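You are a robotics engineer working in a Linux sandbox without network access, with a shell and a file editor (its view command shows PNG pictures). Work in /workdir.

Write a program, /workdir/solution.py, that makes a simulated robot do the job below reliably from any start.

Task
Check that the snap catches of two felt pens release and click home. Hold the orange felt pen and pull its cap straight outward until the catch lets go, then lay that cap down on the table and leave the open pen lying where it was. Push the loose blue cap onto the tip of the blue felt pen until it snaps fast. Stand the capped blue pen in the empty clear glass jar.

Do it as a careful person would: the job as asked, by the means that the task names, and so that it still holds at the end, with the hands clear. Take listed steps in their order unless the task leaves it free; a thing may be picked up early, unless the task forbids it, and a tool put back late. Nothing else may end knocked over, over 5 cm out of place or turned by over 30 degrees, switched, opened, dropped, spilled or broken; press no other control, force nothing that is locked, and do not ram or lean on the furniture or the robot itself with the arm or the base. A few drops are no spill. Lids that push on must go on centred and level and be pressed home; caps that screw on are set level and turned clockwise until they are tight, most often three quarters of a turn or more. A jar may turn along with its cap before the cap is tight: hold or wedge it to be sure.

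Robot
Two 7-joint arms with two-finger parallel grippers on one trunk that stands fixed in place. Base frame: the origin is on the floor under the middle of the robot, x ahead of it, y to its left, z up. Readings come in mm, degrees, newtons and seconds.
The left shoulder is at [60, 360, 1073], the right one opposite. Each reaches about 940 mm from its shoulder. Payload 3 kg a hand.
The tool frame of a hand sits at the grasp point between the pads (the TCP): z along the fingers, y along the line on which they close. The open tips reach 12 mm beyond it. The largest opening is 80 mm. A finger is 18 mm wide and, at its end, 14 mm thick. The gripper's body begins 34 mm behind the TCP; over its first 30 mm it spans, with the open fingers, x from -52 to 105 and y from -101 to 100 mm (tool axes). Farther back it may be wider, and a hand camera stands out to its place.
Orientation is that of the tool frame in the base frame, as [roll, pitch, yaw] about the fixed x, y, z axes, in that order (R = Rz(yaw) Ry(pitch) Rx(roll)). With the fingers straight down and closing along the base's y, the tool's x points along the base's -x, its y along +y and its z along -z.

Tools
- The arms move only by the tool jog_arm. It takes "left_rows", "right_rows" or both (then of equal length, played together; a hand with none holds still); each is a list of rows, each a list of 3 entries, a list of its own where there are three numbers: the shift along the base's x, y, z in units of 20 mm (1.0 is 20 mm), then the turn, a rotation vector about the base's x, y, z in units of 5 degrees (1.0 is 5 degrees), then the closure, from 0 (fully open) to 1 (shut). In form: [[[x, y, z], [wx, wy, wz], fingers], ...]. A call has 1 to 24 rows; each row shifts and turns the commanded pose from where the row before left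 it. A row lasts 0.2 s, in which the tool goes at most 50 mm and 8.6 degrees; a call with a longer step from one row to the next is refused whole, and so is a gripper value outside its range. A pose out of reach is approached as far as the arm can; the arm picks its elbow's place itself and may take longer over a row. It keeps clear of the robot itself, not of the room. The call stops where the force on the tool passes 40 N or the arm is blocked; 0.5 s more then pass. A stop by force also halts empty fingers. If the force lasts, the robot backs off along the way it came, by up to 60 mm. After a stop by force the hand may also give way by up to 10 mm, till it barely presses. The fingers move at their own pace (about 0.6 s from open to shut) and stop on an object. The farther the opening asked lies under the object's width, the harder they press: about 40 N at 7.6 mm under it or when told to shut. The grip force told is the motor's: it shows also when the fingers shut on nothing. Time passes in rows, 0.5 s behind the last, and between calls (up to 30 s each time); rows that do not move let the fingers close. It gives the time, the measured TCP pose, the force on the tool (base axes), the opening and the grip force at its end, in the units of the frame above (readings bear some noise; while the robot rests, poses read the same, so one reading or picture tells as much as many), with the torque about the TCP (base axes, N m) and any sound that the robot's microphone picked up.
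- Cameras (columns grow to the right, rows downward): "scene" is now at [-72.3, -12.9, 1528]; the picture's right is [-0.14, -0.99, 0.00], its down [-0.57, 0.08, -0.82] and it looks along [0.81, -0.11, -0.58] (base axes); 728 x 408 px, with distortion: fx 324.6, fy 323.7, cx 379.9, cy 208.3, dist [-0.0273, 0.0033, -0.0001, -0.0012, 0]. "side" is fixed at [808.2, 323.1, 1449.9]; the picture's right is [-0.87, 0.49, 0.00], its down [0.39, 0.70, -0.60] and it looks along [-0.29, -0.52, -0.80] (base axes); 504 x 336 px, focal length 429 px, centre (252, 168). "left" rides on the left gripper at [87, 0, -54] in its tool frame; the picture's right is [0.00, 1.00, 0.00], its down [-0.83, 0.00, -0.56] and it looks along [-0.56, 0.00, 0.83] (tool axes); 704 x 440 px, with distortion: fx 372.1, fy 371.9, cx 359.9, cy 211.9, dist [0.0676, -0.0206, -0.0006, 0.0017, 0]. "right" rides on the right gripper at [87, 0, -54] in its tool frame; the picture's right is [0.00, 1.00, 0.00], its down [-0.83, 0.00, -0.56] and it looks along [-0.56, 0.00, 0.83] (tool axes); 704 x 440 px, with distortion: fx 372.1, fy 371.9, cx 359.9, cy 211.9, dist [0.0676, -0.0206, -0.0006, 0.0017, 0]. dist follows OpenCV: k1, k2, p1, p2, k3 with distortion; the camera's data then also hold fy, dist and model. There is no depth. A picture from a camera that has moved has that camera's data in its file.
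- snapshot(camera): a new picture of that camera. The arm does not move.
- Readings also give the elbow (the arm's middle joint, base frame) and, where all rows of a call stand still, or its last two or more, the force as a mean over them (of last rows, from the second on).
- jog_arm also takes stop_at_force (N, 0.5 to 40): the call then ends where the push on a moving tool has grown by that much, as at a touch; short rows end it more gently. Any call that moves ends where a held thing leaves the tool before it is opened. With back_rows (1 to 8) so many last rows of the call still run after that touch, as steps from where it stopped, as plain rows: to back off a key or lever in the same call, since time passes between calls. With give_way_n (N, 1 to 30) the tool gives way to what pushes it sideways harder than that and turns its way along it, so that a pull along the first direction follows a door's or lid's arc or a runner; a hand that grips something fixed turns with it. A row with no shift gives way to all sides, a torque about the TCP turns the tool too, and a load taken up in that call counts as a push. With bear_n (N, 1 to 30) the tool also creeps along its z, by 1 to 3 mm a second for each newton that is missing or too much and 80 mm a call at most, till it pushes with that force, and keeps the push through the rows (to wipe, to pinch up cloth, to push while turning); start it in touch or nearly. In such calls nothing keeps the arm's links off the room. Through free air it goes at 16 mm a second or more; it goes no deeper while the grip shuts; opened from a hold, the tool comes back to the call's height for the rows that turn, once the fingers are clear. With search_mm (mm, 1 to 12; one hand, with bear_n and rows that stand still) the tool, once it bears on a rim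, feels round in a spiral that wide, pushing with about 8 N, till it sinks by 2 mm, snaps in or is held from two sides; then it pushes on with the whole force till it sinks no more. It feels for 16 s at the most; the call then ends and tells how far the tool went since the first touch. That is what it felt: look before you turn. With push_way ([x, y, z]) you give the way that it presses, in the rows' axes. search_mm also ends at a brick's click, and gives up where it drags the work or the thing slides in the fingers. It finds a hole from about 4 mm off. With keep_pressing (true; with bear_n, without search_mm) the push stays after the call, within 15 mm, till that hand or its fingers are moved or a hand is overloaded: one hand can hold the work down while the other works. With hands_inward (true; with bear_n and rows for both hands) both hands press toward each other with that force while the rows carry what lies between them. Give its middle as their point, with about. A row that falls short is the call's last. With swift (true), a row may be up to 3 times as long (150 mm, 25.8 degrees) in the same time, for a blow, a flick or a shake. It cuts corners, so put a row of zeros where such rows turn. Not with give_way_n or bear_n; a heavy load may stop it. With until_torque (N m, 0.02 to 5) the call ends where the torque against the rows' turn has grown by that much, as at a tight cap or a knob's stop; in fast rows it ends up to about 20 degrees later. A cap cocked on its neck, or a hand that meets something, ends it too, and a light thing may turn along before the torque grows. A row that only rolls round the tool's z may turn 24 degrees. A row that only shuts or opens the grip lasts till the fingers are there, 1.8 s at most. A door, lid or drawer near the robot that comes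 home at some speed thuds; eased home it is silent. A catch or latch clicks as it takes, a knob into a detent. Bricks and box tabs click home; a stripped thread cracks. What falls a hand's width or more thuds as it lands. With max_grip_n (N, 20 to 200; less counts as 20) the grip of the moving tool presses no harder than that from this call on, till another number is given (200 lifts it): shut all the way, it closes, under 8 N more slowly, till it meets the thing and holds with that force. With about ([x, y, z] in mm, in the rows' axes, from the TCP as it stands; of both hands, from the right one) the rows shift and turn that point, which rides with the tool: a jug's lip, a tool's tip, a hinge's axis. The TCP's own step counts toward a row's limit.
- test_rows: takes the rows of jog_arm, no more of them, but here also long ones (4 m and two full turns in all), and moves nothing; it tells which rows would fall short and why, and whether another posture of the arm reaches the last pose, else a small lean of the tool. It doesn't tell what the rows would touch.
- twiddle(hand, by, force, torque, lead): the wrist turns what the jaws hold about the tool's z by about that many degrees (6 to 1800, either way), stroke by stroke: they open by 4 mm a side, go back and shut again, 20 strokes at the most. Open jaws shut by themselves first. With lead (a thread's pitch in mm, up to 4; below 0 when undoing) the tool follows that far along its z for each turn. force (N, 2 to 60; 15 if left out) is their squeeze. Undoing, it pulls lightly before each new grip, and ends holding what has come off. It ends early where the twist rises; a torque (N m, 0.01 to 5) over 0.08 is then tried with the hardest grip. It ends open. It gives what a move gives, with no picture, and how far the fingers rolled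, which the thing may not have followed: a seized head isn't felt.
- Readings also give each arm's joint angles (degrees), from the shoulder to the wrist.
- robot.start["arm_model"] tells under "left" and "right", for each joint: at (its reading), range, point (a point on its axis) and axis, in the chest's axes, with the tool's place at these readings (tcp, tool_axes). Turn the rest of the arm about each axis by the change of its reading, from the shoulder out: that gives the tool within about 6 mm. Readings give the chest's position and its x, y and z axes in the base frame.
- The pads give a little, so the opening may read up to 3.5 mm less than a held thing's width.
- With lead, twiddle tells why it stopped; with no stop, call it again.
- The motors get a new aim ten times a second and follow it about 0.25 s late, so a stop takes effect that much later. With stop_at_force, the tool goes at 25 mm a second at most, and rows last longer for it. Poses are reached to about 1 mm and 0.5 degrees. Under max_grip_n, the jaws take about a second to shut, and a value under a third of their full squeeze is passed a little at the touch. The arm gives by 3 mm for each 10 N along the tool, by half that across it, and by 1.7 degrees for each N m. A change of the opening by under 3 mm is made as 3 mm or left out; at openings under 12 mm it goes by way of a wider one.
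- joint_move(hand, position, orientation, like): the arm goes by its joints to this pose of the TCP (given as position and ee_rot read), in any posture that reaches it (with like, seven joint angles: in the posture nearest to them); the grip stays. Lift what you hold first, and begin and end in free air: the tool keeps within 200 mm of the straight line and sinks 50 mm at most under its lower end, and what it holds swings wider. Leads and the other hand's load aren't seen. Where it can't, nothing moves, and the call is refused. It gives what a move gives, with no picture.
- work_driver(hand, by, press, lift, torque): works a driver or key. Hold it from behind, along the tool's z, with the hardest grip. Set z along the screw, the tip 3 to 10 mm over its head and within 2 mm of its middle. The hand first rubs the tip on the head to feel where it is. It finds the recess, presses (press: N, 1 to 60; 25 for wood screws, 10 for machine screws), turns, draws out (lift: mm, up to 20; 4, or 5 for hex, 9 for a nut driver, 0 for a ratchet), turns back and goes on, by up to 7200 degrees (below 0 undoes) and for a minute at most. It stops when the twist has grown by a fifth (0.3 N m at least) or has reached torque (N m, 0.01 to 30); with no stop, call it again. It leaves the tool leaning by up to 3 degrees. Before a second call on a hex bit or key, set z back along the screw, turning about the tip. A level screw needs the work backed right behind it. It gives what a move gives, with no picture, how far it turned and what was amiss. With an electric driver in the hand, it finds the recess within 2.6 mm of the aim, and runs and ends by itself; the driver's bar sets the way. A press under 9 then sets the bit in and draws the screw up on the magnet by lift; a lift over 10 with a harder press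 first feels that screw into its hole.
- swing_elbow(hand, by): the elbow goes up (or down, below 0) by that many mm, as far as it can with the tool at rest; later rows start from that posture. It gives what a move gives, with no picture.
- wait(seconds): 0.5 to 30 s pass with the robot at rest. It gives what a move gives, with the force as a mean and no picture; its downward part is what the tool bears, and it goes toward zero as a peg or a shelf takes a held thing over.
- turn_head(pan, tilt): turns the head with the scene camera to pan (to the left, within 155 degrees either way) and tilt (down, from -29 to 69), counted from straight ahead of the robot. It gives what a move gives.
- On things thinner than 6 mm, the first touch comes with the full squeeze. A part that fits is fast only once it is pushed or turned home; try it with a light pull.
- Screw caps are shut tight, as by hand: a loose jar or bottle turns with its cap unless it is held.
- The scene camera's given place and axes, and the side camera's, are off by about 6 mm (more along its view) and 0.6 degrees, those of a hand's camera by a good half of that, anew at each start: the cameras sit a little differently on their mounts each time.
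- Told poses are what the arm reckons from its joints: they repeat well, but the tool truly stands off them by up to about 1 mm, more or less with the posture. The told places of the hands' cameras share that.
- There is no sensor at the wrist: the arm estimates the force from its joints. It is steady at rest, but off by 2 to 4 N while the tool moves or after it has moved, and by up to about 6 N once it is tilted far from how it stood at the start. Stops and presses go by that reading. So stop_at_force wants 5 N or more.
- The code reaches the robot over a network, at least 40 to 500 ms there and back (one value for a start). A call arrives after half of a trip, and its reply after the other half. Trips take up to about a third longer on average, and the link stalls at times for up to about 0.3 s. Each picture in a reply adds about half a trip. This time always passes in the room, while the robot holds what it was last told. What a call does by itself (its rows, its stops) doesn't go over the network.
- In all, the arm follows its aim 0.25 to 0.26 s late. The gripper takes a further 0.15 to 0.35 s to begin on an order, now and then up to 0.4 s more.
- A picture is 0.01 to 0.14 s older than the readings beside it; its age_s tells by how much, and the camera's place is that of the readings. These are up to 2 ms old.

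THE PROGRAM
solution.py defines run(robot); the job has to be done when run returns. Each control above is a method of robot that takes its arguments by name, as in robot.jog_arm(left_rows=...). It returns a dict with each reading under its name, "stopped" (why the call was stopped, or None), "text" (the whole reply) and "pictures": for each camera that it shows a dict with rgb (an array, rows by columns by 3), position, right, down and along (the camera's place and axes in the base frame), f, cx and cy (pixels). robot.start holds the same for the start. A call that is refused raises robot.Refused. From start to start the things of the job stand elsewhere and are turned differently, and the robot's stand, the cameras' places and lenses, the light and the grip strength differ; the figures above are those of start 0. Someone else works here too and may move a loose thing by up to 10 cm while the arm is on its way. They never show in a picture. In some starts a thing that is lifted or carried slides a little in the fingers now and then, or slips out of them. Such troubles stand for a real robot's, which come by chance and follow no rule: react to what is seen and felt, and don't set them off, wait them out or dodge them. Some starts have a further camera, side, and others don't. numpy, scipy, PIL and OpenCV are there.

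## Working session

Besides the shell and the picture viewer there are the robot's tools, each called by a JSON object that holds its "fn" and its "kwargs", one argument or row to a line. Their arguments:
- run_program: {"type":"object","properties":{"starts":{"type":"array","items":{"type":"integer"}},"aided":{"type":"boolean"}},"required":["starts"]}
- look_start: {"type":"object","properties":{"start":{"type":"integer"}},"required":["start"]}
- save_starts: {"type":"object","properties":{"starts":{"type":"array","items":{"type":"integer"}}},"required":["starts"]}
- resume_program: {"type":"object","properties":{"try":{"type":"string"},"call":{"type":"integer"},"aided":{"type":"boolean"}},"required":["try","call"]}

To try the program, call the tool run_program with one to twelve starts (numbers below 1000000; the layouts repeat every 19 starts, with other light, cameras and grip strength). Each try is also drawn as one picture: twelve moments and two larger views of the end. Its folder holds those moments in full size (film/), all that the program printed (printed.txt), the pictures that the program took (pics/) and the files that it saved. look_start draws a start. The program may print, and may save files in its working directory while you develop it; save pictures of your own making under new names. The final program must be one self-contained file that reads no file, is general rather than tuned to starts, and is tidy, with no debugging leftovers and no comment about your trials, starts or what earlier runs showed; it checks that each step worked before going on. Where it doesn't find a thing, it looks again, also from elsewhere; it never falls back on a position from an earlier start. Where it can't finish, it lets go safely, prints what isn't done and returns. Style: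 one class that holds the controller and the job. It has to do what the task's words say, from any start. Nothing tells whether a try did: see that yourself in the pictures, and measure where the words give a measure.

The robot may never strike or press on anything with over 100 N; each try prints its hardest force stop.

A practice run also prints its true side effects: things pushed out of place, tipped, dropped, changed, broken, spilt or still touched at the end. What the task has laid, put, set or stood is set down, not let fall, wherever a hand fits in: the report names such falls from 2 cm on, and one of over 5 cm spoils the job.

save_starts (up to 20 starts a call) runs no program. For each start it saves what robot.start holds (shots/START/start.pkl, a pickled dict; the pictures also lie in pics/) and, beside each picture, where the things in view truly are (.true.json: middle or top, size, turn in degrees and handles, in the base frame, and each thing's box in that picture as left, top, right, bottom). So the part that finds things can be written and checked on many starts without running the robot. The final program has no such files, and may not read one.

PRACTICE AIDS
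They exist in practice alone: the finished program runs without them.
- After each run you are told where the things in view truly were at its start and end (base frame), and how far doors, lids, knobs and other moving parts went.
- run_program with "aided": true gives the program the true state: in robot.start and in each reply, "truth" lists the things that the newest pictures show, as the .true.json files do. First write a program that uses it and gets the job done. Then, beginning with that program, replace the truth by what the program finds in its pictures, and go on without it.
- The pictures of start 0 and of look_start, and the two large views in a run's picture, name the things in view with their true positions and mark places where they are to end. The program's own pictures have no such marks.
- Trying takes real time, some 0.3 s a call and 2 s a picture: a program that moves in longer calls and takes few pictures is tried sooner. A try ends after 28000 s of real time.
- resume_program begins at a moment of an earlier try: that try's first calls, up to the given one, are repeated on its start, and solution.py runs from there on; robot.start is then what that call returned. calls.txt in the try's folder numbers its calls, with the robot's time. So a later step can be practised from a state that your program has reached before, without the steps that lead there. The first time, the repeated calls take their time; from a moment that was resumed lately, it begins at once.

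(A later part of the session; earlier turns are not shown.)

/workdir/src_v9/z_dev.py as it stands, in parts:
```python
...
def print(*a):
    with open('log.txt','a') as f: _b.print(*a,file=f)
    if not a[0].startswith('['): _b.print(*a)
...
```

```bash
cd /workdir; cat src/e_hands.py
```

```text
    # ------------------------------------------------------------------ keeping track of things

    def find_table(self):
        """Sweeps the hands over their reach till a pen shows; its size tells the table's height."""
        height = max(self.pose[hand][2, 3] for hand in HANDS) + 40
        for stop in (None, (430, 170, 25), (620, 170, 10), (430, 430, 25), (620, 430, 10)):
            views = []
            for hand in HANDS:
                if stop:
                    self.go_near(hand, np.array([stop[0], SIDE[hand] * stop[1], height]), stop[2])
                self.calibrate(hand, self.look(hand))
                views.append(self.look(hand))
            for pen in (self.things["orange pen"], self.things["blue pen"]):
                score, pose = self.detect(views, pen, np.arange(*TABLE_HEIGHTS, 22.0), 30)
                if score > 0.75:
                    self.table = pose[2, 3] - 7
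                    self.middle = carry(pose, -32 * UP)[0] - 7 * UP
                    self.middle[1] -= np.clip(self.middle[1], -150, 150)
                    return
        raise RuntimeError("no felt pen is in sight")

    def survey(self, things):
        """Finds things on the table with the empty hands' cameras, from as many places as it takes."""
        hands = [hand for hand in HANDS if not self.load[hand]]
        if not hands:
            return
        if len(hands) == 1:
            self.make_way(OTHER[hands[0]], pose_of(position=self.middle))
        for thing in things:
            thing.found = thing.found and thing.shape == "jar"  # the jar stays in the arms' way
        self.views, laid = [], [thing for thing in self.resting() if thing.found and thing.placed]
        for number, (ahead, out, up, tip) in enumerate(VANTAGES):
            if out < 0 and len(hands) > 1:
                continue
            for hand in sorted(hands, key=lambda each: SIDE[each] * self.pose[each][1, 3]):
                offset = np.array([ahead, SIDE[hand] * out, up]) + self.random.uniform(-15, 15, 3)
                self.go_near(hand, self.middle + offset, tip)
                self.views.append(self.look(hand))
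            things = [thing for thing in things if not self.search(thing, wary=number < 4)]
            if not things:
                break
        for thing in laid:  # they may have been bumped since
            if thing.colour == "orange":
                self.search(thing, wary=False)

    def search(self, thing, wary):
        """Looks for a thing in the newest pictures. If wary, a cap has to show from two sides."""
        views = self.views[-4:]
        if thing.name == "blue pen" and thing.shape == "capped" and self.things["jar"].found:
            thing.placed = thing.found = self.stands_in_jar(views, thing)
            if thing.placed:
                return True
        score, pose = self.detect(views, thing, [self.table], 4)
        if score < 0.62:
            return False
        if thing.shape == "cap":
            sights = np.array([unit(view.eye - pose[:3, 3]) for view in views
                               if self.likeness(view, thing, pose)[1] > 0.3])
            if wary and (sights @ sights.T).min() > 0.97:
                return False
            if thing.pose is not None and abs(pose[2, 2]) < 0.5 and pose[:3, 2] @ thing.pose[:3, 2] < 0:
                pose = reversed_cap(pose)
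        thing.pose, thing.found = self.settle(views, thing, pose, 4)[0], True
        return True

    def is_there(self, view, thing):
        """Whether a picture shows a thing about where it is thought to rest; updates its pose."""
        slack = 1.5 if thing.shape in ("cap", "jar") else 5.0
        nearby = shifted(thing.pose, combinations(outward(18, 3), outward(18, 3), [0]).T)
        for pose in nearby[[0, np.argmax(np.prod(self.likeness(view, thing, nearby), axis=0))]]:
            pose, _ = self.settle([view], thing, pose, slack, reach=9)
            pose, support = self.settle([view], thing, pose, slack / 2)
            sureness = support if thing.shape == "cap" else 1.0  # a cap is told mainly by its outline
            thing.found = sureness * self.rating([view], thing, pose, 0.16) > 0.35
            if thing.found:
                thing.pose = pose
                break
        return thing.found

    def confirm(self, hand, thing):
        """Looks closely at a thing on the table; a pen also tells the table's height."""
        if not self.is_there(self.look(hand), thing):
            raise RuntimeError(f"the {thing.name} is not where it was")
        if thing.shape != "cap":
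            self.table = self.middle[2] = thing.pose[2, 3] - (7.7 if thing.shape == "capped" else 7.0)
            for other in self.resting():
                if other.found and other is not thing and other.pose[2, 3] < self.table + 30:
                    other.pose[2, 3] = self.table + 7.5 * (abs(other.pose[2, 2]) < 0.5)

    def track(self, view, thing, poses, penalties, spread, pivot):
        """The fit that starts from the first of some poses, unless a likely other is clearly better."""
        scores = np.prod(self.likeness(view, thing, poses), axis=0)
        likeliest = np.argsort(penalties - scores / max(scores.max(), 1e-6))[:4]
        best, bar = (poses[0], 0.0), 0.3
        for index, reach in itertools.product((0, *likeliest), (5.0, 1.5)):
            pose, _ = self.refine([view], thing, poses[index], spread, reach, pivot)
            pose, support = self.refine([view], thing, pose, np.divide(spread, 2), 1.0, pivot)
            if support - penalties[index] > bar:
                best, bar = (pose, support), support - penalties[index] + 0.04
        return best

    def inspect_load(self, hand, view=None):
        """Measures how a thing sits in the fingers, where it may have slid or swung."""
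        thing = self.load[hand]
        x, z, swung = combinations(outward(18, 3), outward(9, 3) + [12, 15, 18, 21], outward(30, 6))
        slips = pose_of(turn((0, 1, 0), swung), np.column_stack([x, 0 * x, z]))
        view = view or self.look(hand)
        pose, support = self.track(view, thing, self.pose[hand] @ slips @ np.linalg.inv(thing.hold),
                                   np.hypot(x, z) / 150 + np.abs(swung) / 100, (4, 0.6, 4, 0.6, 4),
                                   thing.hold[2, 3])
        thing.hold = np.linalg.inv(pose) @ self.pose[hand]
        return support

    def clings(self, hand, thing):
        """Whether a thing that was let go still hangs on one of the hand's pads."""
        view, reach = self.look(hand), np.array([0, self.opening(hand) / 2 - 7.5, 0])
        poses = self.pose[hand] @ pose_of(position=[reach, -reach]) @ np.linalg.inv(thing.hold)
        fits = [self.refine([view], thing, pose, (3, 3, 3, 4, 4), pivot=thing.hold[2, 3])[0]
                for pose in poses]
        return max(self.rating([view], thing, pose) for pose in fits) > 0.4

    def sight(self, hand, view):
        """Where this hand's camera sees the other hand's load; the arms' own reckonings differ."""
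        thing = self.load[OTHER[hand]]
        *shift, swung = combinations(*[outward(12, 3)] * 3, outward(8, 4))
        slips = pose_of(turn((0, 1, 0), swung), np.transpose(shift))
        poses = self.pose[OTHER[hand]] @ slips @ np.linalg.inv(thing.hold)
        pose, support = self.track(view, thing, poses, np.linalg.norm([*shift, swung], axis=0) / 100,
                                   (4, 4, 4, 1.5, 1.5), 0.0)
        if support < 0.4:
            raise RuntimeError(f"the {hand} hand's camera can't make out the {thing.name}")
        return pose

    # ------------------------------------------------------------------ taking and leaving things

    @staticmethod
    def holds(*kinds):
        """Tool poses in a thing's frame, closing along its y, and costs that favour earlier kinds."""
        holds, costs = [], []
        for rank, kind in enumerate(kinds):
            places, best_place, leans, best_lean = HOLDS[kind]
            place, lean, flip = combinations(places, leans, (180, 0))
            sine, cosine = np.abs(np.sin(np.radians(lean))), np.cos(np.radians(lean))
            if kind == "end":
                depth, ease = np.full(len(lean), 2.0), 45
            else:  # the fingertips stop short of the table that the thing lies on
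                depth, ease = 12 - (5.2 - 8.5 * sine) / cosine, 14
            holds.append(along(place) @ pose_of(turn((0, 1, 0), lean + 90) @ turn(UP, flip))
                         @ along(-depth))
            poor_view = {"barrel": flip == 0, "side": 0, "side, mouth in view": 20 * (flip != 0),
                         "end": (flip != 0) * (np.maximum(80 - lean, 0) / 8) ** 2}[kind]
            costs.append(((place - best_place) / 20) ** 2 + ((lean - best_lean) / ease) ** 2
                         + poor_view + 8 * rank)
        return np.concatenate(holds), np.concatenate(costs)

    def errand_costs(self, hand, holds, goals):
        """What it costs to bring a thing, held in each way, to the best of some poses."""
        if goals is None:
            return np.zeros(len(holds))
        tools = goals[0] @ holds[:, None]
        costs = self.strain(hand, tools) + goals[1]
        chosen = np.arange(len(holds))[:, None], np.argsort(costs, axis=1)[:, :3000 // len(holds)]
        costs = costs[chosen] + self.tightness(self.room(hand, tools[chosen]))
        return np.minimum(costs.min(axis=1), HOPELESS)

    def capping_costs(self, holds):
        """How tight it is for the other hand to push a cap on a pen that is held in each way."""
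        ends, costs = self.holds("end")
        tools = pose_of(turn(UP, np.arange(0, 360, 30))) @ ends[np.argmin(costs)]
        gaps = box_gap(np.linalg.inv(holds)[..., None, :, :] @ tools, self.boxes(16), self.boxes(16))
        return np.minimum(self.tightness(gaps.max(axis=-1) - 5), HOPELESS)

    def choices(self, hand, thing, kinds, rolls, goals, limit=HOPELESS):
        """Holds of some kinds at each roll about the thing's axis: holds, tool poses and costs."""
        holds, costs = self.holds(*kinds)
        costs += np.minimum(self.errand_costs(hand, holds, goals), limit)
        if thing.name == "blue pen" and kinds[0] == "barrel":
            costs += self.capping_costs(holds)
        tools = pose_of(turn(UP, rolls))[:, None] @ holds
        return np.tile(holds, (len(rolls), 1, 1)), tools.reshape(-1, 4, 4), np.tile(costs, len(rolls))

    def grasps(self, hand, thing, goals=None):
        """The choices for taking a thing off the table."""
        if not thing.found:
            raise RuntimeError(f"the {thing.name} was not found")
        kinds = {"cap": ["side"], "capped": ["barrel", "side"], "open": ["barrel"]}[thing.shape]
        rolls = [0]
        if abs(thing.pose[2, 2]) > 0.5:
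            kinds, rolls = ["end"], np.arange(0, 360, 15)
        elif thing.name == "blue cap":
            kinds = ["side, mouth in view"]
        holds, tools, costs = self.choices(hand, thing, kinds, rolls, goals)
        paths = (thing.pose @ tools)[:, None] @ along([-100.0, -45.0, -20.0, 0.0])
        costs += 15 * self.dead_ends[f"to the {thing.name}"].count(hand)
        return holds, tools, costs + self.path_costs(hand, paths, partial(self.room, None))

    def grasp_cost(self, hand, thing, goals=None):
        if self.holder(thing):
            return 0.0 if self.load[hand] is thing else np.inf
        return np.inf if self.load[hand] else self.grasps(hand, thing, goals)[2].min()

    def pick(self, hand, thing, goals=None):
        self.set_fingers(hand, READY_OPENING)
        for heights in ([-100.0, -45.0, 0.0], [-45.0, 0.0]):
            holds, tools, costs = self.grasps(hand, thing, goals)
            paths = (thing.pose @ tools)[:, None] @ along(heights)
            detour = np.abs(paths[:, 0, :3, :3] - self.pose[hand][:3, :3]).max(axis=(1, 2))
            self.make_way(OTHER[hand], paths[np.argmin(costs), 0])
            best = self.travel(hand, paths, costs + 0.5 * detour, f"to the {thing.name}")
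            self.confirm(hand, thing)
        self.seize(hand, thing, thing.pose @ tools[best])
        if thing.name == "orange pen" and self.home is None:
            self.home = thing.pose
        thing.hold, self.load[hand] = holds[best], thing
        self.dead_ends[f"to the {thing.name}"].clear()
        self.shift(hand, 45 * UP, pace=15)
        self.inspect_load(hand)
        if np.linalg.norm(leg(holds[best], thing.hold)[:3]) > 9:
            self.lower(hand, thing.pose)
            raise RuntimeError(f"the {thing.name} slid in the {hand} hand")

    def seize(self, hand, thing, pose):
        """Closes in on a thing with care and shuts the fingers on it."""
        self.move(hand, pose @ along(-33.0))
        if self.move(hand, pose, pace=4, stop_at_force=TOUCH + 2):
            if np.linalg.norm(self.pose[hand][:3, 3] - pose[:3, 3]) > 5:
                self.dead_ends[f"to the {thing.name}"].append(hand)
                raise RuntimeError(f"the {hand} hand met something short of the {thing.name}")
            self.shift(hand, -1.2 * pose[:3, 2])
        for opening in (22.0, 0.0):  # in two stages, so that the pads meet the thing softly
            self.set_fingers(hand, opening)
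        if not 9 < self.opening(hand) < 20:
            raise RuntimeError(f"the {hand} hand missed the {thing.name}")

    def let_go(self, hand, distance=60.0):
        self.load[hand] = None
        self.set_fingers(hand, READY_OPENING)
        self.move(hand, self.pose[hand] @ along(-distance), pace=15)

    def release(self, hand):
        """Lets go of a load that has come to rest. If it clings to a pad, rocks it off in its place."""
        thing, rest = self.load[hand], self.pose[hand]
        rock = np.concatenate([np.zeros(3), 10 * rest[:3, 0]])
        for tries_left in (3, 2, 1, 0):
            self.let_go(hand)
            if not self.clings(hand, thing):
                return
            if tries_left:
                self.move(hand, shifted(rest, -3 * UP), pace=4, stop_at_force=TOUCH + 3)
                self.drive(hand, [rock, -2 * rock, rock])
        self.set_fingers(hand, 0.0)
        self.load[hand] = thing
        raise RuntimeError(f"the {thing.name} clings to the {hand} hand")

    def approach(self, hand, goals, heights):
        """Carries a load to above the best of some poses; returns that pose."""
        thing, (poses, costs) = self.load[hand], goals
        tools = poses @ thing.hold
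        paths = shifted(tools[:, None], np.outer(heights, UP))
        costs = costs + self.path_costs(hand, paths)
        self.make_way(OTHER[hand], tools[np.argmin(costs)])
        return poses[self.travel(hand, paths, costs, f"to set the {thing.name} down")]

    def lower(self, hand, pose):
        """Lowers a load till it is felt to stand at a pose, and lets it go.

        One that touches down too early has shifted in the fingers; it is left there, to be taken anew.
        """
        thing = self.load[hand]
        goal = pose @ thing.hold
        high, low = shifted(goal, 7 * UP), shifted(goal, -16 * UP)
        touched = (self.move(hand, high, pace=4, stop_at_force=TOUCH)
                   or self.move(hand, low, pace=1.2, stop_at_force=TOUCH))
        if self.pose[hand][2, 3] > high[2, 3]:  # an early touch has to be felt twice
            self.shift(hand, 6 * UP, pace=3)
            touched = self.move(hand, low, pace=1.2, stop_at_force=TOUCH)
        if not touched:
            self.shift(hand, 30 * UP, pace=10)
            raise RuntimeError(f"the {thing.name} met no support")
        thing.pose, thing.found = pose, self.pose[hand][2, 3] < high[2, 3]
        self.release(hand)
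        if not thing.found:
            raise RuntimeError(f"the {thing.name} sat askew in the {hand} hand")

    def put_down(self, hand, goals):
        thing = self.load[hand]
        pose = self.approach(hand, goals, (45.0, 20.0, 0.0))
        self.inspect_load(hand)
        self.move(hand, shifted(pose @ thing.hold, 30 * UP))
        self.lower(hand, pose)
        self.confirm(hand, thing)

    def clutter(self, patches):
        """The share of each patch of points that the last survey does not show as bare table."""
        shares = np.ones(len(patches))
        for view in self.views:
            rows, columns, seen = self.locate(view, patches)
            shade = view.tones[TONES["white"], rows, columns]
            hue = view.tones[TONES["orange"], rows, columns] / view.level[rows, columns]
            odd = ((np.abs(shade - np.median(shade, axis=1, keepdims=True)) > 30)
                   | (np.abs(hue - np.median(hue)) > 0.11))
            shares = np.minimum(shares, (odd | ~seen).mean(axis=1))
        return shares

    def free_spots(self, thing, anchor):
        """Poses in which a thing would rest on bare table near a point, with their costs."""
        x, y, heading = combinations(outward(60, 20), outward(160, 20), range(0, 360, 30))
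        points = np.column_stack([anchor[0] + x, anchor[1] + y, np.full(len(x), self.table)])
        first, last = SHAPES[thing.shape][0][0], SHAPES[thing.shape][-1][1]
        flat = lying(points + 7.5 * UP, heading) @ along(-(first + last) / 2)
        patch = combinations([7.5], (-20, 0, 20), np.linspace(first - 20, last + 20, 7)).T
        patches = carry(flat, patch)
        costs = np.hypot(x / 40, y / 80) + 20 * self.clutter(patches)
        pen = self.things["orange pen"]
        if self.home is not None and thing is not pen:  # the orange pen's place stays free
            offsets = patches[..., None, :2] - self.spheres(pen, self.home)[::2, :2]
            costs[np.linalg.norm(offsets, axis=-1).min(axis=(1, 2)) < 22] = np.inf
        if thing.shape != "cap":
            return flat, costs
        upright = pose_of(turn(UP, heading), points)
        return np.concatenate([flat, upright]), np.concatenate([costs, costs + 8])

    def access(self, thing, shift=0.0):
        """The cost of either hand's easiest grasp on a thing, if it lay shifted by so much."""
        actual, thing.pose, thing.found = thing.pose, shifted(thing.pose, shift), True
        cost = min(self.grasps(hand, thing)[2].min() for hand in HANDS)
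        thing.pose = actual
        return cost

    def shoves(self, spheres):
        """Shifts along the table that take some spheres past the other things, with their costs."""
        heading, length = combinations(range(0, 360, 15), (35, 65, 95, 130))
        shifts, others = turn(UP, heading)[..., 0] * length[:, None], self.obstacles()
        tracks = spheres[::2, :3] + shifts[:, None, None] * np.linspace(0, 1, 12)[:, None, None]
        gaps = np.linalg.norm(tracks[..., None, :2] - others[:, :2], axis=-1) - spheres[::2, 3:]
        gaps = (gaps - others[:, 3]).min(axis=(2, 3), initial=4)
        ends = (tracks[:, -1] - self.middle) * (1, 1, 0)
        patches = self.middle + ends[:, :, None] + combinations(outward(20, 20), outward(20, 20), [0]).T
        x, y, _ = ends.mean(axis=1).T
        costs = (gaps[:, 0] - gaps.min(axis=1)) ** 2 / 2 + length / 30
        costs += np.maximum(x / 50, -x / 25) ** 2 + (y / 150) ** 2
        costs += 20 * self.clutter(patches.reshape(len(ends), -1, 3))
        best = np.argsort(costs)[:40]
        return shifts[best], costs[best] + self.random.uniform(0, 4, len(best))

    def push_paths(self, spheres, shift):
        """Paths of a shut hand that comes down behind some spheres and pushes them, with costs."""
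        aside, yaw, lean = combinations(outward(6, 6), range(0, 360, 90), outward(25, 25))
        way, centre = unit(shift), spheres[:, :3].mean(axis=0)
        behind = centre + way * (np.min((spheres[:, :3] - centre) @ way) - 30)
        starts = behind + np.outer(aside, np.cross(UP, way))
        starts[:, 2] = self.table + 16 + np.abs(lean) / 10
        heading = np.degrees(np.arctan2(way[1], way[0]))
        tools = pose_of(turn(UP, heading + yaw) @ turn((0, 1, 0), lean) @ FINGERS_DOWN, starts)
        steps = np.vstack([60 * UP, np.linspace(0 * way, shift + 10 * way, 6)])
        return shifted(tools[:, None], steps), np.abs(aside) / 3 + np.abs(lean) / 12

    def plan_push(self, thing):
        """The hand, paths and costs of the push that best frees a thing; None if there is none."""
        spheres, thing.found, plans = self.spheres(thing, thing.pose), False, []
        for shift, cost in zip(*self.shoves(spheres)):
            paths, costs = self.push_paths(spheres, shift)
            for hand in HANDS:
                gauge = partial(self.room, hand, opening=0.0)
                totals = costs + cost + self.path_costs(hand, paths, gauge)
                if not self.load[hand] and totals.min() < 2 * HOPELESS:
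                    plans.append((shift, hand, paths, totals))
        thing.found = True
        merits = [totals.min() + min(self.access(thing, shift), 50) for shift, _, _, totals in plans]
        return plans[np.argmin(merits)][1:] if plans else None

    def nudge(self, thing):
        """Pushes a thing that the open fingers can't get round into the open, if there is a way to."""
        self.dead_ends.clear()
        plan, expected = self.plan_push(thing), thing.pose
        if plan is None:
            return False
        hand, paths, costs = plan
        self.make_way(OTHER[hand], paths[np.argmin(costs), 0])
        self.set_fingers(hand, 0.0)
        path = paths[self.travel(hand, paths, costs, f"to push the {thing.name}")]
        self.is_there(self.look(hand), thing)
        path, thing.found = shifted(path, (thing.pose - expected)[:3, 3] * (1, 1, 0)), False
        stroke = (path[-1] - path[1])[:3, 3]
        self.move(hand, path[0])
        self.move(hand, path[1], pace=4, stop_at_force=TOUCH)
        self.shift(hand, stroke, pace=4, stop_at_force=TOUCH + 2)
        self.shift(hand, 60 * UP - 15 * unit(stroke), pace=10)
        self.set_fingers(hand, READY_OPENING)
        return True

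    # ------------------------------------------------------------------ working with both hands

    def meet(self, hand, paths, costs, also=None):
        """Presents a hand's load to the other hand and brings that one to the start of a path.

        paths: for each choice, the other tool's poses in the frame of the load. also: poses in that
        frame that only have to be clear of the first hand. Returns the index of the choice.
        """
        thing, other = self.load[hand], OTHER[hand]
        opening = self.opening(other) if self.load[other] else READY_OPENING
        every = paths if also is None else np.concatenate([paths, also], axis=1)
        costs = costs + self.tightness(self.apart(other, np.linalg.inv(thing.hold) @ every,
                                                  opening).min(axis=1) + 3)
        choices = np.argsort(costs)[:120]
        station = self.middle + (-10, 0, 130)
        samples = self.random.normal(size=(1500, 6)) * (50, 70, 20, 30, 30, 90)
        for spread in (0.35, 0.15, 0.0):
            tilt = Rotation.from_rotvec(samples[:, 3:] * (1, 1, 0), degrees=True).as_matrix()
            poses = pose_of(tilt @ turn(UP, samples[:, 5]) @ FINGERS_DOWN) @ np.linalg.inv(thing.hold)
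            poses[:, :3, 3] = station + samples[:, :3]
            partner = self.strain(other, poses[:, None, None] @ paths[choices][:, [0, -1]]).max(axis=-1)
            partner += costs[choices]
            totals = (partner.min(axis=1) + self.strain(hand, poses @ thing.hold)
                      + np.sum((samples[:, :3] / (70, 110, 35)) ** 2, axis=1))
            keep = np.argsort(totals)[:150]
            poses, totals, best = poses[keep], totals[keep], choices[partner.argmin(axis=1)[keep]]
            gaps = np.minimum(self.room(hand, poses @ thing.hold),
                              self.room(other, poses[:, None] @ paths[best], opening).min(axis=1))
            totals += self.tightness(gaps - 12)
            samples = np.repeat(samples[keep][np.argsort(totals)[:20]], 40, axis=0)
            samples += spread * self.random.normal(size=samples.shape) * (50, 70, 20, 30, 30, 60)
        self.make_way(other, poses[np.argmin(totals)] @ thing.hold)
        self.travel(hand, (poses @ thing.hold)[:, None], totals, "to meet the other")
        if not self.load[other]:
            self.set_fingers(other, READY_OPENING)
        paths = self.held_pose(hand) @ paths
        return self.travel(other, paths, costs + self.path_costs(other, paths),
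                           f"to the other's {thing.name}")

    def join_hands(self, hand, kind, goals=None, pull=0.0):
        """The empty hand takes hold of what the given hand holds; returns its hold on that."""
        thing, other = self.load[hand], OTHER[hand]
        holds, tools, costs = self.choices(other, thing, [kind], np.arange(0, 360, 15), goals,
                                           12.0 if pull else HOPELESS)
        paths = np.concatenate([tools[:, None] @ along([-55.0, -25.0, 0.0]),
                                (along(pull) @ tools)[:, None]], axis=1)
        parting = shifted(tools[:, None], np.outer((0,) if pull else (30, 60), thing.hold[:3, 2]))
        best = self.meet(hand, paths, costs, parting)
        planned = self.held_pose(hand)
        self.inspect_load(hand)
        if np.abs(leg(planned, self.held_pose(hand))).max() > 15:
            raise RuntimeError(f"the {thing.name} has shifted in the {hand} hand")
        self.move(other, self.sight(other, self.look(other)) @ tools[best] @ along(-35.0), pace=10)
        self.seize(other, thing, self.sight(other, self.look(other)) @ tools[best])
        return holds[best]

    def hand_over(self, thing, kind, goals=None):
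        hand = self.holder(thing)
        if self.load[OTHER[hand]]:
            self.unload(OTHER[hand])
        thing.hold = self.join_hands(hand, kind, goals)
        self.load[OTHER[hand]] = thing
        self.let_go(hand)

    def regrip(self, thing, takers, goals=None):
        """Gives a thing a new hold in one of some hands, by way of the table if there is room on it."""
        hand, plans = self.holder(thing), []
        kind = "side, mouth in view" if thing.shape == "cap" else "barrel"
        poses, costs = self.free_spots(thing, self.middle)
        easiest = np.argsort(costs + self.strain(hand, poses @ thing.hold))[:700]
        poses, costs = poses[easiest], costs[easiest]
        for taker in takers:
            holds, _, hold_costs = self.choices(taker, thing, [kind], [0], goals)
            best = np.argsort(hold_costs)[:16]
            paths = (poses[:, None] @ holds[best])[:, :, None]
            totals = self.path_costs(taker, paths, partial(self.room, None)) + hold_costs[best]
            totals = totals.min(axis=1)
            spots = poses, costs + totals - min(totals.min(), HOPELESS)
            if self.can_place(hand, thing.hold, spots):
                plans.append((totals.min(), taker, spots))
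        if not plans:
            return self.hand_over(thing, kind, goals)
        _, taker, spots = min(plans, key=lambda plan: plan[0])
        self.put_down(hand, spots)
        return self.pick(taker, thing, goals)

    def unload(self, hand):
        """Lays what a hand holds on a free part of the table, if need be just as it hangs."""
        thing = self.load[hand]
        poses, costs = self.free_spots(thing, self.middle)
        awkward = not self.can_place(hand, thing.hold, (poses, costs))
        if awkward and thing.shape == "capped":
            self.hand_over(thing, "barrel", (poses, costs))
        elif awkward:  # the fingers point down, and whatever is lowest meets the table
            spheres = self.cargo(hand)
            depth = max(12.0, *(spheres[:, 2] + spheres[:, 3])) - 7.5
            tools = poses @ along(thing.hold[2, 3]) @ pose_of(turn((0, 1, 0), 90)) @ along(-depth)
            poses = tools @ np.linalg.inv(thing.hold)
        self.put_down(self.holder(thing), (poses, costs))

    def fetch(self, thing, goals=None, hands=HANDS):
        """Takes a thing up with the hand that suits best, unless it is held; returns that hand."""
        if not self.holder(thing):
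            costs = {hand: self.grasp_cost(hand, thing, goals) for hand in hands if not self.load[hand]}
            if not costs:
                raise RuntimeError(f"no hand is free for the {thing.name}")
            self.pick(min(costs, key=costs.get), thing, goals)
        return self.holder(thing)

    def can_place(self, hand, holds, goals):
        return self.errand_costs(hand, np.reshape(holds, (-1, 4, 4)), goals).min() < HOPELESS
```

```bash
cd /workdir; cat src/f_job.py; cat src/y_cl.py; cat src/y_x.py
```

```text
    # ------------------------------------------------------------------ the job

    def pull_cap_off(self):
        """One hand holds the orange pen's barrel and one its cap; the second draws straight away."""
        pen, cap = self.things["orange pen"], self.things["orange cap"]
        hand = self.fetch(pen)
        first, second, way = (cap, pen, -1.0) if pen.hold[2, 3] > 0 else (pen, cap, 1.0)
        hold = self.join_hands(hand, "side" if second is cap else "barrel",
                               None if second is cap else self.home_poses(), 60 * way)
        axis, self.sounds = way * self.held_pose(hand)[:3, 2], ""
        first.hold, second.hold, pen.shape = pen.hold, hold, "open"
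        self.load = {hand: first, OTHER[hand]: second}
        unloaded, slack = self.felt(hand), False
        try:
            self.shift(OTHER[hand], 40 * axis, pace=2.5)
            slack = (self.felt(hand) - unloaded) @ axis < 10
        finally:
            if not (slack or "pop" in self.sounds):
                self.unite(pen, cap, first)
        if pen.shape == "capped":
            raise RuntimeError("the orange cap did not come off")
        self.shift(OTHER[hand], 20 * axis, pace=10)

    def home_poses(self):
        """The orange pen's own place, then places close by."""
        side, ahead = combinations(outward(16, 8), outward(24, 8))
        poses = self.home @ pose_of(position=np.column_stack([0 * side, side, ahead]))
        poses[:, 2, 3] = self.table + 7
        return poses, (side ** 2 + ahead ** 2) / 60

    def lay_orange_parts(self):
        """Lays the cap down, then the pen. A part that has slipped waits for the one in hand."""
        pen, cap = self.things["orange pen"], self.things["orange cap"]
        ranks = {part.name: 0 if self.holder(part) else 1 if part.found else 2 for part in (cap, pen)}
        for thing in sorted((cap, pen), key=lambda part: ranks[part.name]):
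            if not thing.placed:
                goals = (self.home_poses() if thing is pen
                         else self.free_spots(cap, carry(self.home, -32 * UP)[0]))
                hand = self.fetch(thing, goals)
                if thing is pen and not self.can_place(hand, pen.hold, goals):
                    self.regrip(pen, HANDS, goals)
                self.put_down(self.holder(thing), goals)
                thing.placed = True

    def jar_poses(self):
        """Poses of the capped pen standing in the jar, upright or nearly, with their costs."""
        jar = self.things["jar"]
        if not jar.found:
            raise RuntimeError("the jar was not found")
        roll, tilt = combinations(range(0, 360, 10), (0, -12, 12))
        turned = pose_of(turn(UP, roll) @ turn((0, 1, 0), tilt))
        return (jar.pose @ along(JAR_HEIGHT / 2) @ turned
                @ along(JAR_FLOOR - PEN_END - JAR_HEIGHT / 2)), 20.0 * (tilt != 0)

    def suits_jar(self, hand):
        """Whether a hand holds the blue cap end-on and can stand the pen in the jar like that."""
        hold = self.load[hand].hold
        return end_on(hold) and hold[2, 3] > 0 and self.can_place(hand, hold, self.jar_poses())

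    def take_blue_cap(self, goals, hands=HANDS):
        """Takes the blue cap up; if from the side, then with the camera toward its mouth."""
        cap = self.things["blue cap"]
        hand = self.fetch(cap, goals, hands)
        if end_on(cap.hold):
            return
        view = self.look(hand)
        self.inspect_load(hand, view)
        ends = [self.held_pose(hand), reversed_cap(self.held_pose(hand))]
        near, far = sorted(ends, key=lambda end: np.linalg.norm(end[:3, 3] - view.eye))
        hollow = self.is_hollow(view, near)
        cap.hold = np.linalg.inv(near if hollow else far) @ self.pose[hand]
        if not hollow:
            self.regrip(cap, [hand], goals)

    def take_blue_parts(self):
        """Gets the pen into one hand and the cap into the other; returns the hand with the pen."""
        pen, cap = self.things["blue pen"], self.things["blue cap"]
        goals = self.jar_poses() if self.things["jar"].found else None
        if not self.holder(pen):
            for_pen = {hand: self.grasp_cost(hand, pen) for hand in HANDS}
            for_cap = {hand: self.grasp_cost(OTHER[hand], cap, goals) for hand in HANDS}
            plans = {(taker, hand): for_pen[taker] + for_cap[hand] + 10 * (taker != hand)
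                     for taker in HANDS for hand in HANDS}
            taker, hand = min(plans, key=plans.get)
            if taker == hand and plans[taker, hand] < HOPELESS:
                self.take_blue_cap(goals, [OTHER[hand]])
            if self.fetch(pen, hands=[taker]) != hand:
                self.regrip(pen, [hand])
        if not self.holder(cap) and (self.capping_costs(pen.hold) >= HOPELESS
                                     or self.grasp_cost(OTHER[self.holder(pen)], cap) >= HOPELESS):
            self.regrip(pen, [OTHER[self.holder(pen)]])
        self.take_blue_cap(goals)
        return self.holder(pen)

    def push_cap_on(self):
        pen, cap = self.things["blue pen"], self.things["blue cap"]
        hand = self.take_blue_parts()
        other = OTHER[hand]
        tools = pose_of(turn(UP, np.arange(0, 360, 10))) @ cap.hold
        lead = 30 if end_on(cap.hold) else 14  # held sideways, the camera sees less far ahead
        paths = along([TIP_END + lead, TIP_END, 15.0, -3.0]) @ tools[:, None]
        parting = shifted(tools[:, None], np.outer((30, 60), pen.hold[:3, 2]))
        self.meet(hand, paths, np.zeros(len(tools)), parting)
        self.inspect_load(hand)
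        for gap in (TIP_END + 10, TIP_END + 2):
            view = self.look(other)
            self.inspect_load(other, view)
            target, mouth = self.sight(other, view), self.held_pose(other)
            aligned = pose_of(swing(mouth[:3, 2], target[:3, 2]) @ mouth[:3, :3], target[:3, 3])
            self.move(other, aligned @ along(gap) @ cap.hold, pace=8)
        keeper = cap if self.things["jar"].found and self.suits_jar(other) else pen
        try:
            self.press_home(other, aligned)
        finally:
            if "snap" in self.sounds:
                self.unite(pen, cap, keeper)
        if pen.shape == "open":
            self.shift(other, (TIP_END + 30) * aligned[:3, 2], pace=4)
            raise RuntimeError("the blue cap did not snap on")
        self.let_go(OTHER[self.holder(pen)])

    def press_home(self, hand, seat):
        """Pushes the cap on in short steps, giving way to the sides, till it snaps; then eases off."""
        axis, unloaded, self.sounds = seat[:3, 2], self.felt(hand), ""
        self.move(hand, seat @ along(5.0) @ self.load[hand].hold, pace=2.5, stop_at_force=TOUCH + 2)
        while "snap" not in self.sounds:
            force, gap = self.felt(hand) - unloaded, (self.held_pose(hand) - seat)[:3, 3] @ axis
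            if not -22 < gap < TIP_END - 8 or force @ axis > (PRESS_LIMIT if gap < 4 else 18):
                break
            self.shift(hand, 0.12 * across(force, axis) - (4.0 if force @ axis < 15 else 2.5) * axis,
                       pace=1.5)
        for _ in range(4):
            push = (self.felt(hand) - unloaded) @ axis
            if push > 3:
                self.shift(hand, 0.6 * push * axis, pace=3)

    def stand_in_jar(self):
        pen, jar = self.things["blue pen"], self.things["jar"]
        for _ in range(4):
            hand = self.fetch(pen)
            if self.suits_jar(hand):
                break
            if pen.hold[2, 3] > 0:
                self.hand_over(pen, "barrel")
            elif self.can_place(OTHER[hand], self.holds("end")[0], self.jar_poses()):
                self.hand_over(pen, "end", self.jar_poses())
            else:
                self.regrip(pen, [OTHER[hand]])
        hand = self.holder(pen)
        self.inspect_load(hand)
        heights = (JAR_HEIGHT + 25, JAR_HEIGHT / 2, 0.0)
        stand = np.linalg.inv(jar.pose) @ self.approach(hand, self.jar_poses(), heights)
        for height in (JAR_HEIGHT + 10, JAR_HEIGHT - 25, 20.0, 10.0):
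            view = self.look(hand)
            self.inspect_load(hand, view)
            if (self.likeness(view, jar, jar.pose)[1] > 0.35 and not self.is_there(view, jar)
                    or self.move(hand, jar.pose @ along(height) @ stand @ pen.hold, pace=5,
                                 stop_at_force=TOUCH)):
                self.shift(hand, (JAR_HEIGHT + 15 - height) * UP, pace=10)
                raise RuntimeError("the jar is not where it was")
        self.lower(hand, jar.pose @ stand)
        pen.placed = True

    def check_result(self):
        """Lifts the hands clear and looks whether the pens and the orange cap are where they belong."""
        pen, cap = self.things["orange pen"], self.things["orange cap"]
        self.survey([pen, cap, self.things["blue pen"]])
        error = leg(self.home @ along(-32.0), pen.pose @ along(-32.0))
        pen.placed = pen.found and np.linalg.norm(error[:2]) < 34 and abs(error[5]) < 15
        cap.placed = cap.found
        if self.undone():
            raise RuntimeError("not everything is where it belongs")

    def undone(self):
        orange, blue = self.things["orange pen"], self.things["blue pen"]
        steps = {"pulling the orange cap off": orange.shape == "open",
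                 "laying the orange cap down": self.things["orange cap"].placed,
                 "laying the orange pen back": orange.placed,
                 "snapping the blue cap on": blue.shape == "capped",
                 "standing the blue pen in the jar": blue.placed}
        return [step for step, done in steps.items() if not done]

    def take_stock(self, colour):
        """Finds what is still to be handled, and frees things of a colour that no hand can take."""
        for tries_left in (3, 2, 1, 0):
            wanted = [thing for thing in self.resting() if not thing.placed]
            self.survey(wanted)
            hemmed_in = (thing for thing in wanted if thing.colour == colour and thing.found
                         and self.access(thing) >= HOPELESS)
            if not (tries_left and any(self.nudge(thing) for thing in hemmed_in)):
                return

    def work(self):
        """Does what is left of the job, in its order."""
        if self.middle is None:
            self.find_table()
        pen, cap = self.things["orange pen"], self.things["orange cap"]
        if not (pen.placed and cap.placed):
            self.take_stock("orange")
            if pen.shape == "capped":
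                self.pull_cap_off()
            self.lay_orange_parts()
        self.take_stock("blue")
        if self.things["blue pen"].shape == "open":
            self.push_cap_on()
        if not self.things["blue pen"].placed:
            self.stand_in_jar()
        self.check_result()

    def recover(self, afresh):
        """Opens and withdraws the empty hands; to start afresh, the others lay their loads down."""
        for hand in HANDS:
            if not self.load[hand] and self.opening(hand) < READY_OPENING + 5:
                self.let_go(hand, 45.0)
        if self.stuck and self.middle is not None:
            with contextlib.suppress(RuntimeError):
                self.disentangle(self.stuck)
        self.stuck = None
        for hand in HANDS:
            if afresh and self.load[hand]:
                self.unload(hand)

    def give_up(self):
        """Leaves what the hands still hold where they feel the table, and lifts them."""
        with contextlib.suppress(RuntimeError):
            self.recover(afresh=True)
        for hand in HANDS:
            with contextlib.suppress(RuntimeError):
                if self.load[hand]:
                    self.go_near(hand, self.middle + (0, SIDE[hand] * 240, 150))
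            with contextlib.suppress(RuntimeError):
                drop = self.table - self.pose[hand][2, 3]
                if self.load[hand] and self.shift(hand, drop * UP, pace=5, stop_at_force=TOUCH):
                    self.let_go(hand)
                self.shift(hand, max(self.table + 150 - self.pose[hand][2, 3], 0) * UP)

    def run(self):
        stalls, afresh = [], False
        for attempt in range(ATTEMPTS):
            try:
                if attempt:
                    self.recover(afresh)
                self.work()
                print("The job is done.")
                return
            except RuntimeError as setback:
                print(f"Setback: {setback}.")
                stalled = "slipped" not in str(setback)  # a slip says nothing against the plan
                if stalled:
                    stalls.append(self.undone())
                afresh = stalled and stalls.count(stalls[-1]) % 3 == 0
        self.give_up()
        print(f"Not done: {'; '.join(self.undone()) or 'the last check'}.")


def run(robot):
    PenJob(robot).run()

def restore(robot,f='/workdir/runs/042_start2024/look052.pkl'):
    st=_pickle.load(open('/workdir/shots/10/start.pkl','rb'))
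    for k in ('arm_model','chest axes','chest position'):
        if k not in robot.start: robot.start[k]=st[k]
    j=PenJob(robot); pose=j.pose; j.__dict__.update(_pickle.load(open(f,'rb'))['state']); j.pose=pose
    j.closure={'left':1.0,'right':1-38/80}
    return j
def run(robot):
    j=restore(robot); h='left'; pen=j.load[h]; rest=j.pose[h]; pen.pose=j.held_pose(h)
    def check(t):
        j.let_go(h,20.); r=j.clings(h,pen); print(t,'clings',r); j.move(h,rest,pace=4,stop_at_force=TOUCH); return r
    if not check('plain'): return
    j.set_fingers(h,0.); print('opening',j.opening(h))
    if not check('reclose'): return
    for f in (15,25):
        j.shift(h,-20*UP,pace=2,stop_at_force=f); print('down',(j.pose[h]-rest)[:3,3].round(1),j.reading['left_contact_force']); j.look(h)
        j.move(h,rest,pace=4)
        if not check(f'press {f}'): return
```

```bash
cd /workdir; cat src/z_dev.py; ls runs | tail -30; ls runs/038_start2024 | head -20; sed -n 100,112p runs/038_start2024/calls.txt | cut -c1-220; grep -l -i "cling" runs/*/log.txt runs/*/printed.txt 2>/dev/null | head -30
```

```text
# ---- development diagnostics
import time as _time, pickle as _pickle, traceback as _tb
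_T0=_time.process_time()
import builtins as _b
def print(*a):
    with open('log.txt','a') as f: _b.print(*a,file=f)
    if not a[0].startswith('['): _b.print(*a)
def _say(self,*a): print(f"[{self.reading['clock']:6.1f} #{getattr(self,'ncall',0)} cpu{_time.process_time()-_T0:5.0f}]",*a)
def _wrap(name,after=None,before=None):
    f=getattr(PenJob,name)
    def g(self,*a,**k):
        if before: before(self,*a,**k)
        r=f(self,*a,**k)
        if after: after(self,r,*a,**k)
        return r
    setattr(PenJob,name,g)
def _nm(a): return [x.name if hasattr(x,'name') else x for x in a if isinstance(x,(str,SimpleNamespace)) and not hasattr(x,'rays')]
for _n in ('find_table','survey','pick','put_down','hand_over','regrip','unload','check_result','give_up','pull_cap_off','push_cap_on','stand_in_jar','meet','recover','lower','disentangle'):
    _wrap(_n,before=lambda self,*a,_n=_n,**k:_say(self,'>>',_n,*_nm(a)))
def _truth(self,thing,pose):
    T=getattr(self,'truth',None)
    c=carry(pose,{'jar':JAR_HEIGHT/2,'cap':19.5}.get(thing.shape,-31.7)*UP)[0]
    s=f"at {c.round(1)} ax {pose[:3,2].round(2)}"
    if T:
        L=[t for t in T if ('felt' in t['name'] or 'jar' in t['name']) and 'centre' in t]
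        if thing.shape=='jar':
            L=[t for t in T if 'top' in t]
            if L: s+=f" err {(pose[:3,3]-np.array(L[0]['top'])+[0,0,4]).round(1)}"
        elif L:
            t=min(L,key=lambda t:np.linalg.norm(np.array(t['centre'])-c)); s+=f" err {(c-t['centre']).round(1)} ({t['name']} tilt {t.get('tilt')} own {np.degrees(np.arccos(pose[2,2])):.1f})"
    return s
def _look(self,hand):
    o=self.robot.snapshot(camera=hand); self.truth=o.get('truth'); self.ncall=getattr(self,'ncall',0)+1
    v=self.view_of(hand,o['pictures'][hand])
    _pickle.dump(dict(hand=hand,pic={k:x for k,x in o['pictures'][hand].items() if k!='rgb'},reading={k:x for k,x in self.reading.items() if k not in('pictures','truth')},
      state={k:getattr(self,k) for k in('pose','mount','load','table','middle','home','things')},truth=self.truth),open(f'look{self.ncall:03d}.pkl','wb'))
    return v
PenJob.look=_look
def _cmd(self,r,control,**k):
    self.ncall=getattr(self,'ncall',0)+1
    if r.get('stopped') or r.get('heard'): _say(self,'   stopped',r.get('stopped'),'heard',r.get('heard'))
    if 'left_position' not in r and 'every row' not in r['text']: _say(self,'   test',list(k),r['text'][:260].replace('\n',' '))
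_wrap('command',_cmd)
_wrap('is_there',lambda self,r,v,t:_say(self,'   there',r,t.name,_truth(self,t,t.pose),'table',round(self.table,1)))
_wrap('detect',lambda self,r,v,t,*a:_say(self,'   detect',t.name,round(r[0],2),_truth(self,t,r[1]) if r[1] is not None else ''))
def _il(self,r,h,v=None):
    t=self.load[h]; g=leg(np.linalg.inv(self._h0),np.linalg.inv(t.hold))
    _say(self,'   inspect',h,t.name,f'sup {r:.2f} change',g.round(1),_truth(self,t,self.held_pose(h)))
_wrap('inspect_load',_il,lambda self,h,v=None:setattr(self,'_h0',self.load[h].hold))
_wrap('sight',lambda self,r,h,v:_say(self,'   sight',h,leg(self.held_pose(OTHER[h]),r).round(1),_truth(self,self.load[OTHER[h]],r)))
def _tr(self,r,h,paths,costs,purpose):
    w=self.wrist(h,self.pose[h]); z=self.pose[h][:3,2]
    _say(self,'   travel',h,purpose,f'cost {costs[r]:.1f} (min {costs.min():.1f})',self.pose[h][:3,3].round(),'z',z.round(2),'x',self.pose[h][:3,0].round(2),f'd {w[0]:.0f} bend {w[1]:.0f} q7 {w[2]-45:.0f}','q',np.round(self.reading[h+'_joint angles']).astype(int))
_wrap('travel',_tr)
_wrap('seize',lambda self,r,h,t,p:_say(self,'   seized',h,self.opening(h),self.reading[h+'_gripper_force'],'off',leg(p,self.pose[h]).round(1)))
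def _sh(self,r,h,s,**k):
    if k.get('pace',40)<=3: _say(self,'   shift',round(np.linalg.norm(s),1),self.reading['left_contact_force'],self.reading['right_contact_force'])
_wrap('shift',_sh)
_wrap('let_go',before=lambda self,h,*a:_say(self,'   let go',h,self.pose[h][:3,3].round(1),self.reading[h+'_contact_force'],self.held_pose(h)[:3,3].round(1) if self.load[h] else ''))
np.set_printoptions(suppress=True,linewidth=200)
_wrap('stands_in_jar',lambda self,r,v,t:_say(self,'   in jar',r,_truth(self,t,t.pose)))
_wrap('nudge',lambda self,r,t:_say(self,'   nudged',r),lambda self,t:_say(self,'>> nudge',t.name,_truth(self,t,t.pose)))
_wrap('is_hollow',lambda self,r,v,e:_say(self,'   mouth',r))
_wrap('clings',lambda self,r,h,t:r and print('Clings:',t.name))
037_start202
037_start203
037_start204
037_start205
037_start206
037_start207
037_start208
037_start209
037_start210
037_start211
038_start1000
038_start2024
038_start212
038_start213
038_start214
038_start215
038_start216
038_start217
038_start218
038_start31337
038_start55555
038_start987654
039_start2024
040_start0
040_start2024
040_start218
040_start8
041_start218
042_start2024
043_start2024
calls.txt
film
film.png
pics
printed.txt
solution.py
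100 126.7 s snapshot
101 127.1 s test_rows
102 128.0 s jog_arm
103 128.1 s snapshot
104 129.0 s jog_arm
105 131.4 s jog_arm
106 132.3 s jog_arm
107 133.6 s jog_arm
108 139.1 s jog_arm
109 140.5 s jog_arm
110 141.9 s jog_arm
111 142.1 s test_rows
112 144.5 s jog_arm
runs/027_start10/log.txt
runs/029_start127/log.txt
runs/042_start2024/log.txt
runs/043_start2024/log.txt
runs/027_start10/printed.txt
runs/029_start127/printed.txt
runs/042_start2024/printed.txt
runs/043_start2024/printed.txt
```

```bash
cd /workdir; cat src/y_res2.py; cat src/y_move.py; cat zoomstuck.py | head -30; cat q13.py; cat sh.sh
```

```text
def run(robot):
    N=218 if robot.start['left_position'][1]<-55 else 2024
    src=f'/workdir/runs/040_start{N}'
    import glob
    st=_pickle.load(open('/workdir/shots/%d/start.pkl'%(N%19),'rb'))
    for k in ('arm_model','chest axes','chest position'):
        if k not in robot.start: robot.start[k]=st[k]
    j=PenJob(robot)
    for f in sorted(glob.glob(src+'/look*.pkl')):
        d=_pickle.load(open(f,'rb'))['state']
        if d['load']['left'] is not None and d['load']['left'].name=='blue cap': break
    pose=j.pose; j.__dict__.update(d); j.pose=pose
    j.closure={'left':1.0,'right':1-38/80}
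    cap=j.things['blue cap']; h0=cap.hold
    cap.pose=shifted(pose['left']@np.linalg.inv(h0),-45*UP*(N==218))
    try:
        if N==2024:
            j.drive('left',[np.zeros(6)]); j.shift('left',45*UP,pace=15)
        j.inspect_load('left')
        if np.linalg.norm(leg(h0,cap.hold)[:3])>9:
            j.lower('left',cap.pose); raise RuntimeError('slid')
    except RuntimeError as e:
        print('Setback:',e); j.recover(False)
    j.run()

def _displace(self,name):
    rng=np.random.default_rng(int(abs(self.robot.start['left_position'][0])*10))
    if not hasattr(self,'victim'):
        self.victim=['orange pen','blue cap','blue pen','jar','jar'][int(rng.integers(5))]; _say(self,'VICTIM',self.victim)
    if self.victim!=name: return
    self.victim=None; t=self.things[name]; keep=t.pose; t.found=False; o=self.obstacles(); t.found=True
    for k in range(200):
        p=shifted(keep,turn(UP,rng.uniform(0,360))[:,0]*rng.uniform(25,100)); sp=self.spheres(t,p)
        if (np.linalg.norm(sp[:,None,:2]-o[:,:2],axis=-1)-o[:,3]-sp[:,3:]).min()>25 and -60<p[0,3]-self.middle[0]<140: break
    t.pose=p; print('Displaced',name,(p-keep)[:2,3].round())
_wrap('pick',before=lambda self,h,t,*a:_displace(self,t.name))
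_wrap('stand_in_jar',before=lambda self:_displace(self,'jar'))
from lk import *
from mont import mont
ims=[]
for n in (180,186,192,200,209,215,221,227,232,241,247,253,259,264,273,279,285,291,296):
    j,v,d=load('runs/023_start10',n)
    if d['hand']!='left': continue
    im=cv2.resize(v.rgb[240:440,220:500],None,fx=1.6,fy=1.6,interpolation=cv2.INTER_CUBIC).copy()
    cv2.putText(im,str(n),(5,20),0,0.6,(255,255,0),2); ims.append(im)
print(len(ims))
Image.fromarray(mont(ims[:15],3,1.0)).save('m.png')
import glob,sys,cv2,numpy as np
from PIL import Image
from mont import mont
fs=sorted(glob.glob(f'runs/{sys.argv[1]}/pics/*_left.png'))[-int(sys.argv[2]):]
ims=[cv2.resize(np.array(Image.open(f).convert('RGB'))[230:440,250:520],None,fx=1.5,fy=1.5,interpolation=cv2.INTER_CUBIC) for f in fs]
Image.fromarray(mont(ims,3,1.0)).save('m.png')
#!/bin/bash
sed -E 's/ cpu +[0-9]+//; s/\[ *[0-9.]+ #/[#/; s/ d [0-9]+ bend.* q \[/ q [/; s/\(min [0-9.]+\)//; s/stopped stopped in/STOP/; s/; the commanded.*heard/ /; s/changed by as much as was asked//; s/ +/ /g; s/-0\. /0 /g' | cut -c1-${1:-150}
```

```bash
cd /workdir; grep -h "seized" runs/0[23]*/log.txt | awk '{for(i=1;i<=NF;i++) if($i=="seized") print $(i+2), $(i+3)}' | python3 -c "
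import sys,numpy as np
a=np.array([list(map(float,l.split())) for l in sys.stdin]); print(len(a)); print(np.percentile(a,[0,1,5,25,50,75,95,99,100],axis=0).round(1))"
for r in 027_start10 029_start127 040_start2024 042_start2024; do echo $r; grep -E "seized|Clings|stopped" runs/$r/log.txt | ./sh.sh 130 | grep -v "STOP" | head -14; done
```

```text
374
[[12.  28.1]
 [12.2 28.6]
 [12.2 29.2]
 [12.5 30.8]
 [14.8 34.8]
 [15.2 39.9]
 [16.  42.1]
 [16.1 43.6]
 [16.2 44.4]]
027_start10
Clings: blue pen
Clings: blue pen
029_start127
[#21] seized left 12.6 32.7 off [-0.1 -0.2 -0.1 0. 0 -0.3]
[#39] seized right 15.0 33.1 off [-0.1 -0.7 -0.6 0.1 0.1 -0.1]
[#40] stopped None heard pop
[#150] seized right 15.0 33.3 off [-0.5 0.1 -0.2 -0.2 -0.3 -0.1]
[#176] seized left 12.6 32.8 off [0.2 0. 0.1 0.4 0. 0.1]
[#207] seized left 15.6 33.1 off [-0.5 0.1 0. 0.3 0 -0.3]
[#221] seized right 12.3 33.2 off [ 0.1 0.2 -0.9 0. 0. 0 ]
[#240] stopped None heard snap
Clings: blue pen
040_start2024
[#21] seized left 15.2 30.1 off [ 0.5 -0.4 0.1 -0.2 0 0.1]
[#38] seized right 12.7 30.2 off [ 0.1 0.3 -0.3 -0.2 0.1 0.1]
[#39] stopped None heard pop
[#77] seized left 12.7 29.5 off [-0.5 0.2 -0.3 0 0 -0.2]
[#108] seized left 15.5 30.3 off [ 0.1 0.1 0.8 0 -0.2 -0.3]
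[#122] seized right 12.4 29.5 off [-0.4 -0.4 -1.3 0.1 -0.3 -0.1]
[#141] stopped None heard snap
042_start2024
[#19] seized right 12.4 30.1 off [ 0.1 0. -0.6 0 -0.2 -0.1]
[#36] stopped None heard snap
Clings: blue pen
Clings: blue pen
Clings: blue pen
Clings: blue pen
[#74] stopped None heard pop
```

```bash
cd /workdir; python3 - <<'E'
import glob,cv2,numpy as np
from PIL import Image
fs=sorted(glob.glob('runs/043_start2024/pics/*_left.png'))
print(len(fs),fs[-3:])
im=np.array(Image.open(fs[-1]).convert('RGB'))
Image.fromarray(cv2.resize(im[200:440,200:560],None,fx=3,fy=3,interpolation=cv2.INTER_CUBIC)).save('m.png')
E
```

```text
6 ['runs/043_start2024/pics/207_left.png', 'runs/043_start2024/pics/210_left.png', 'runs/043_start2024/pics/213_left.png']
```

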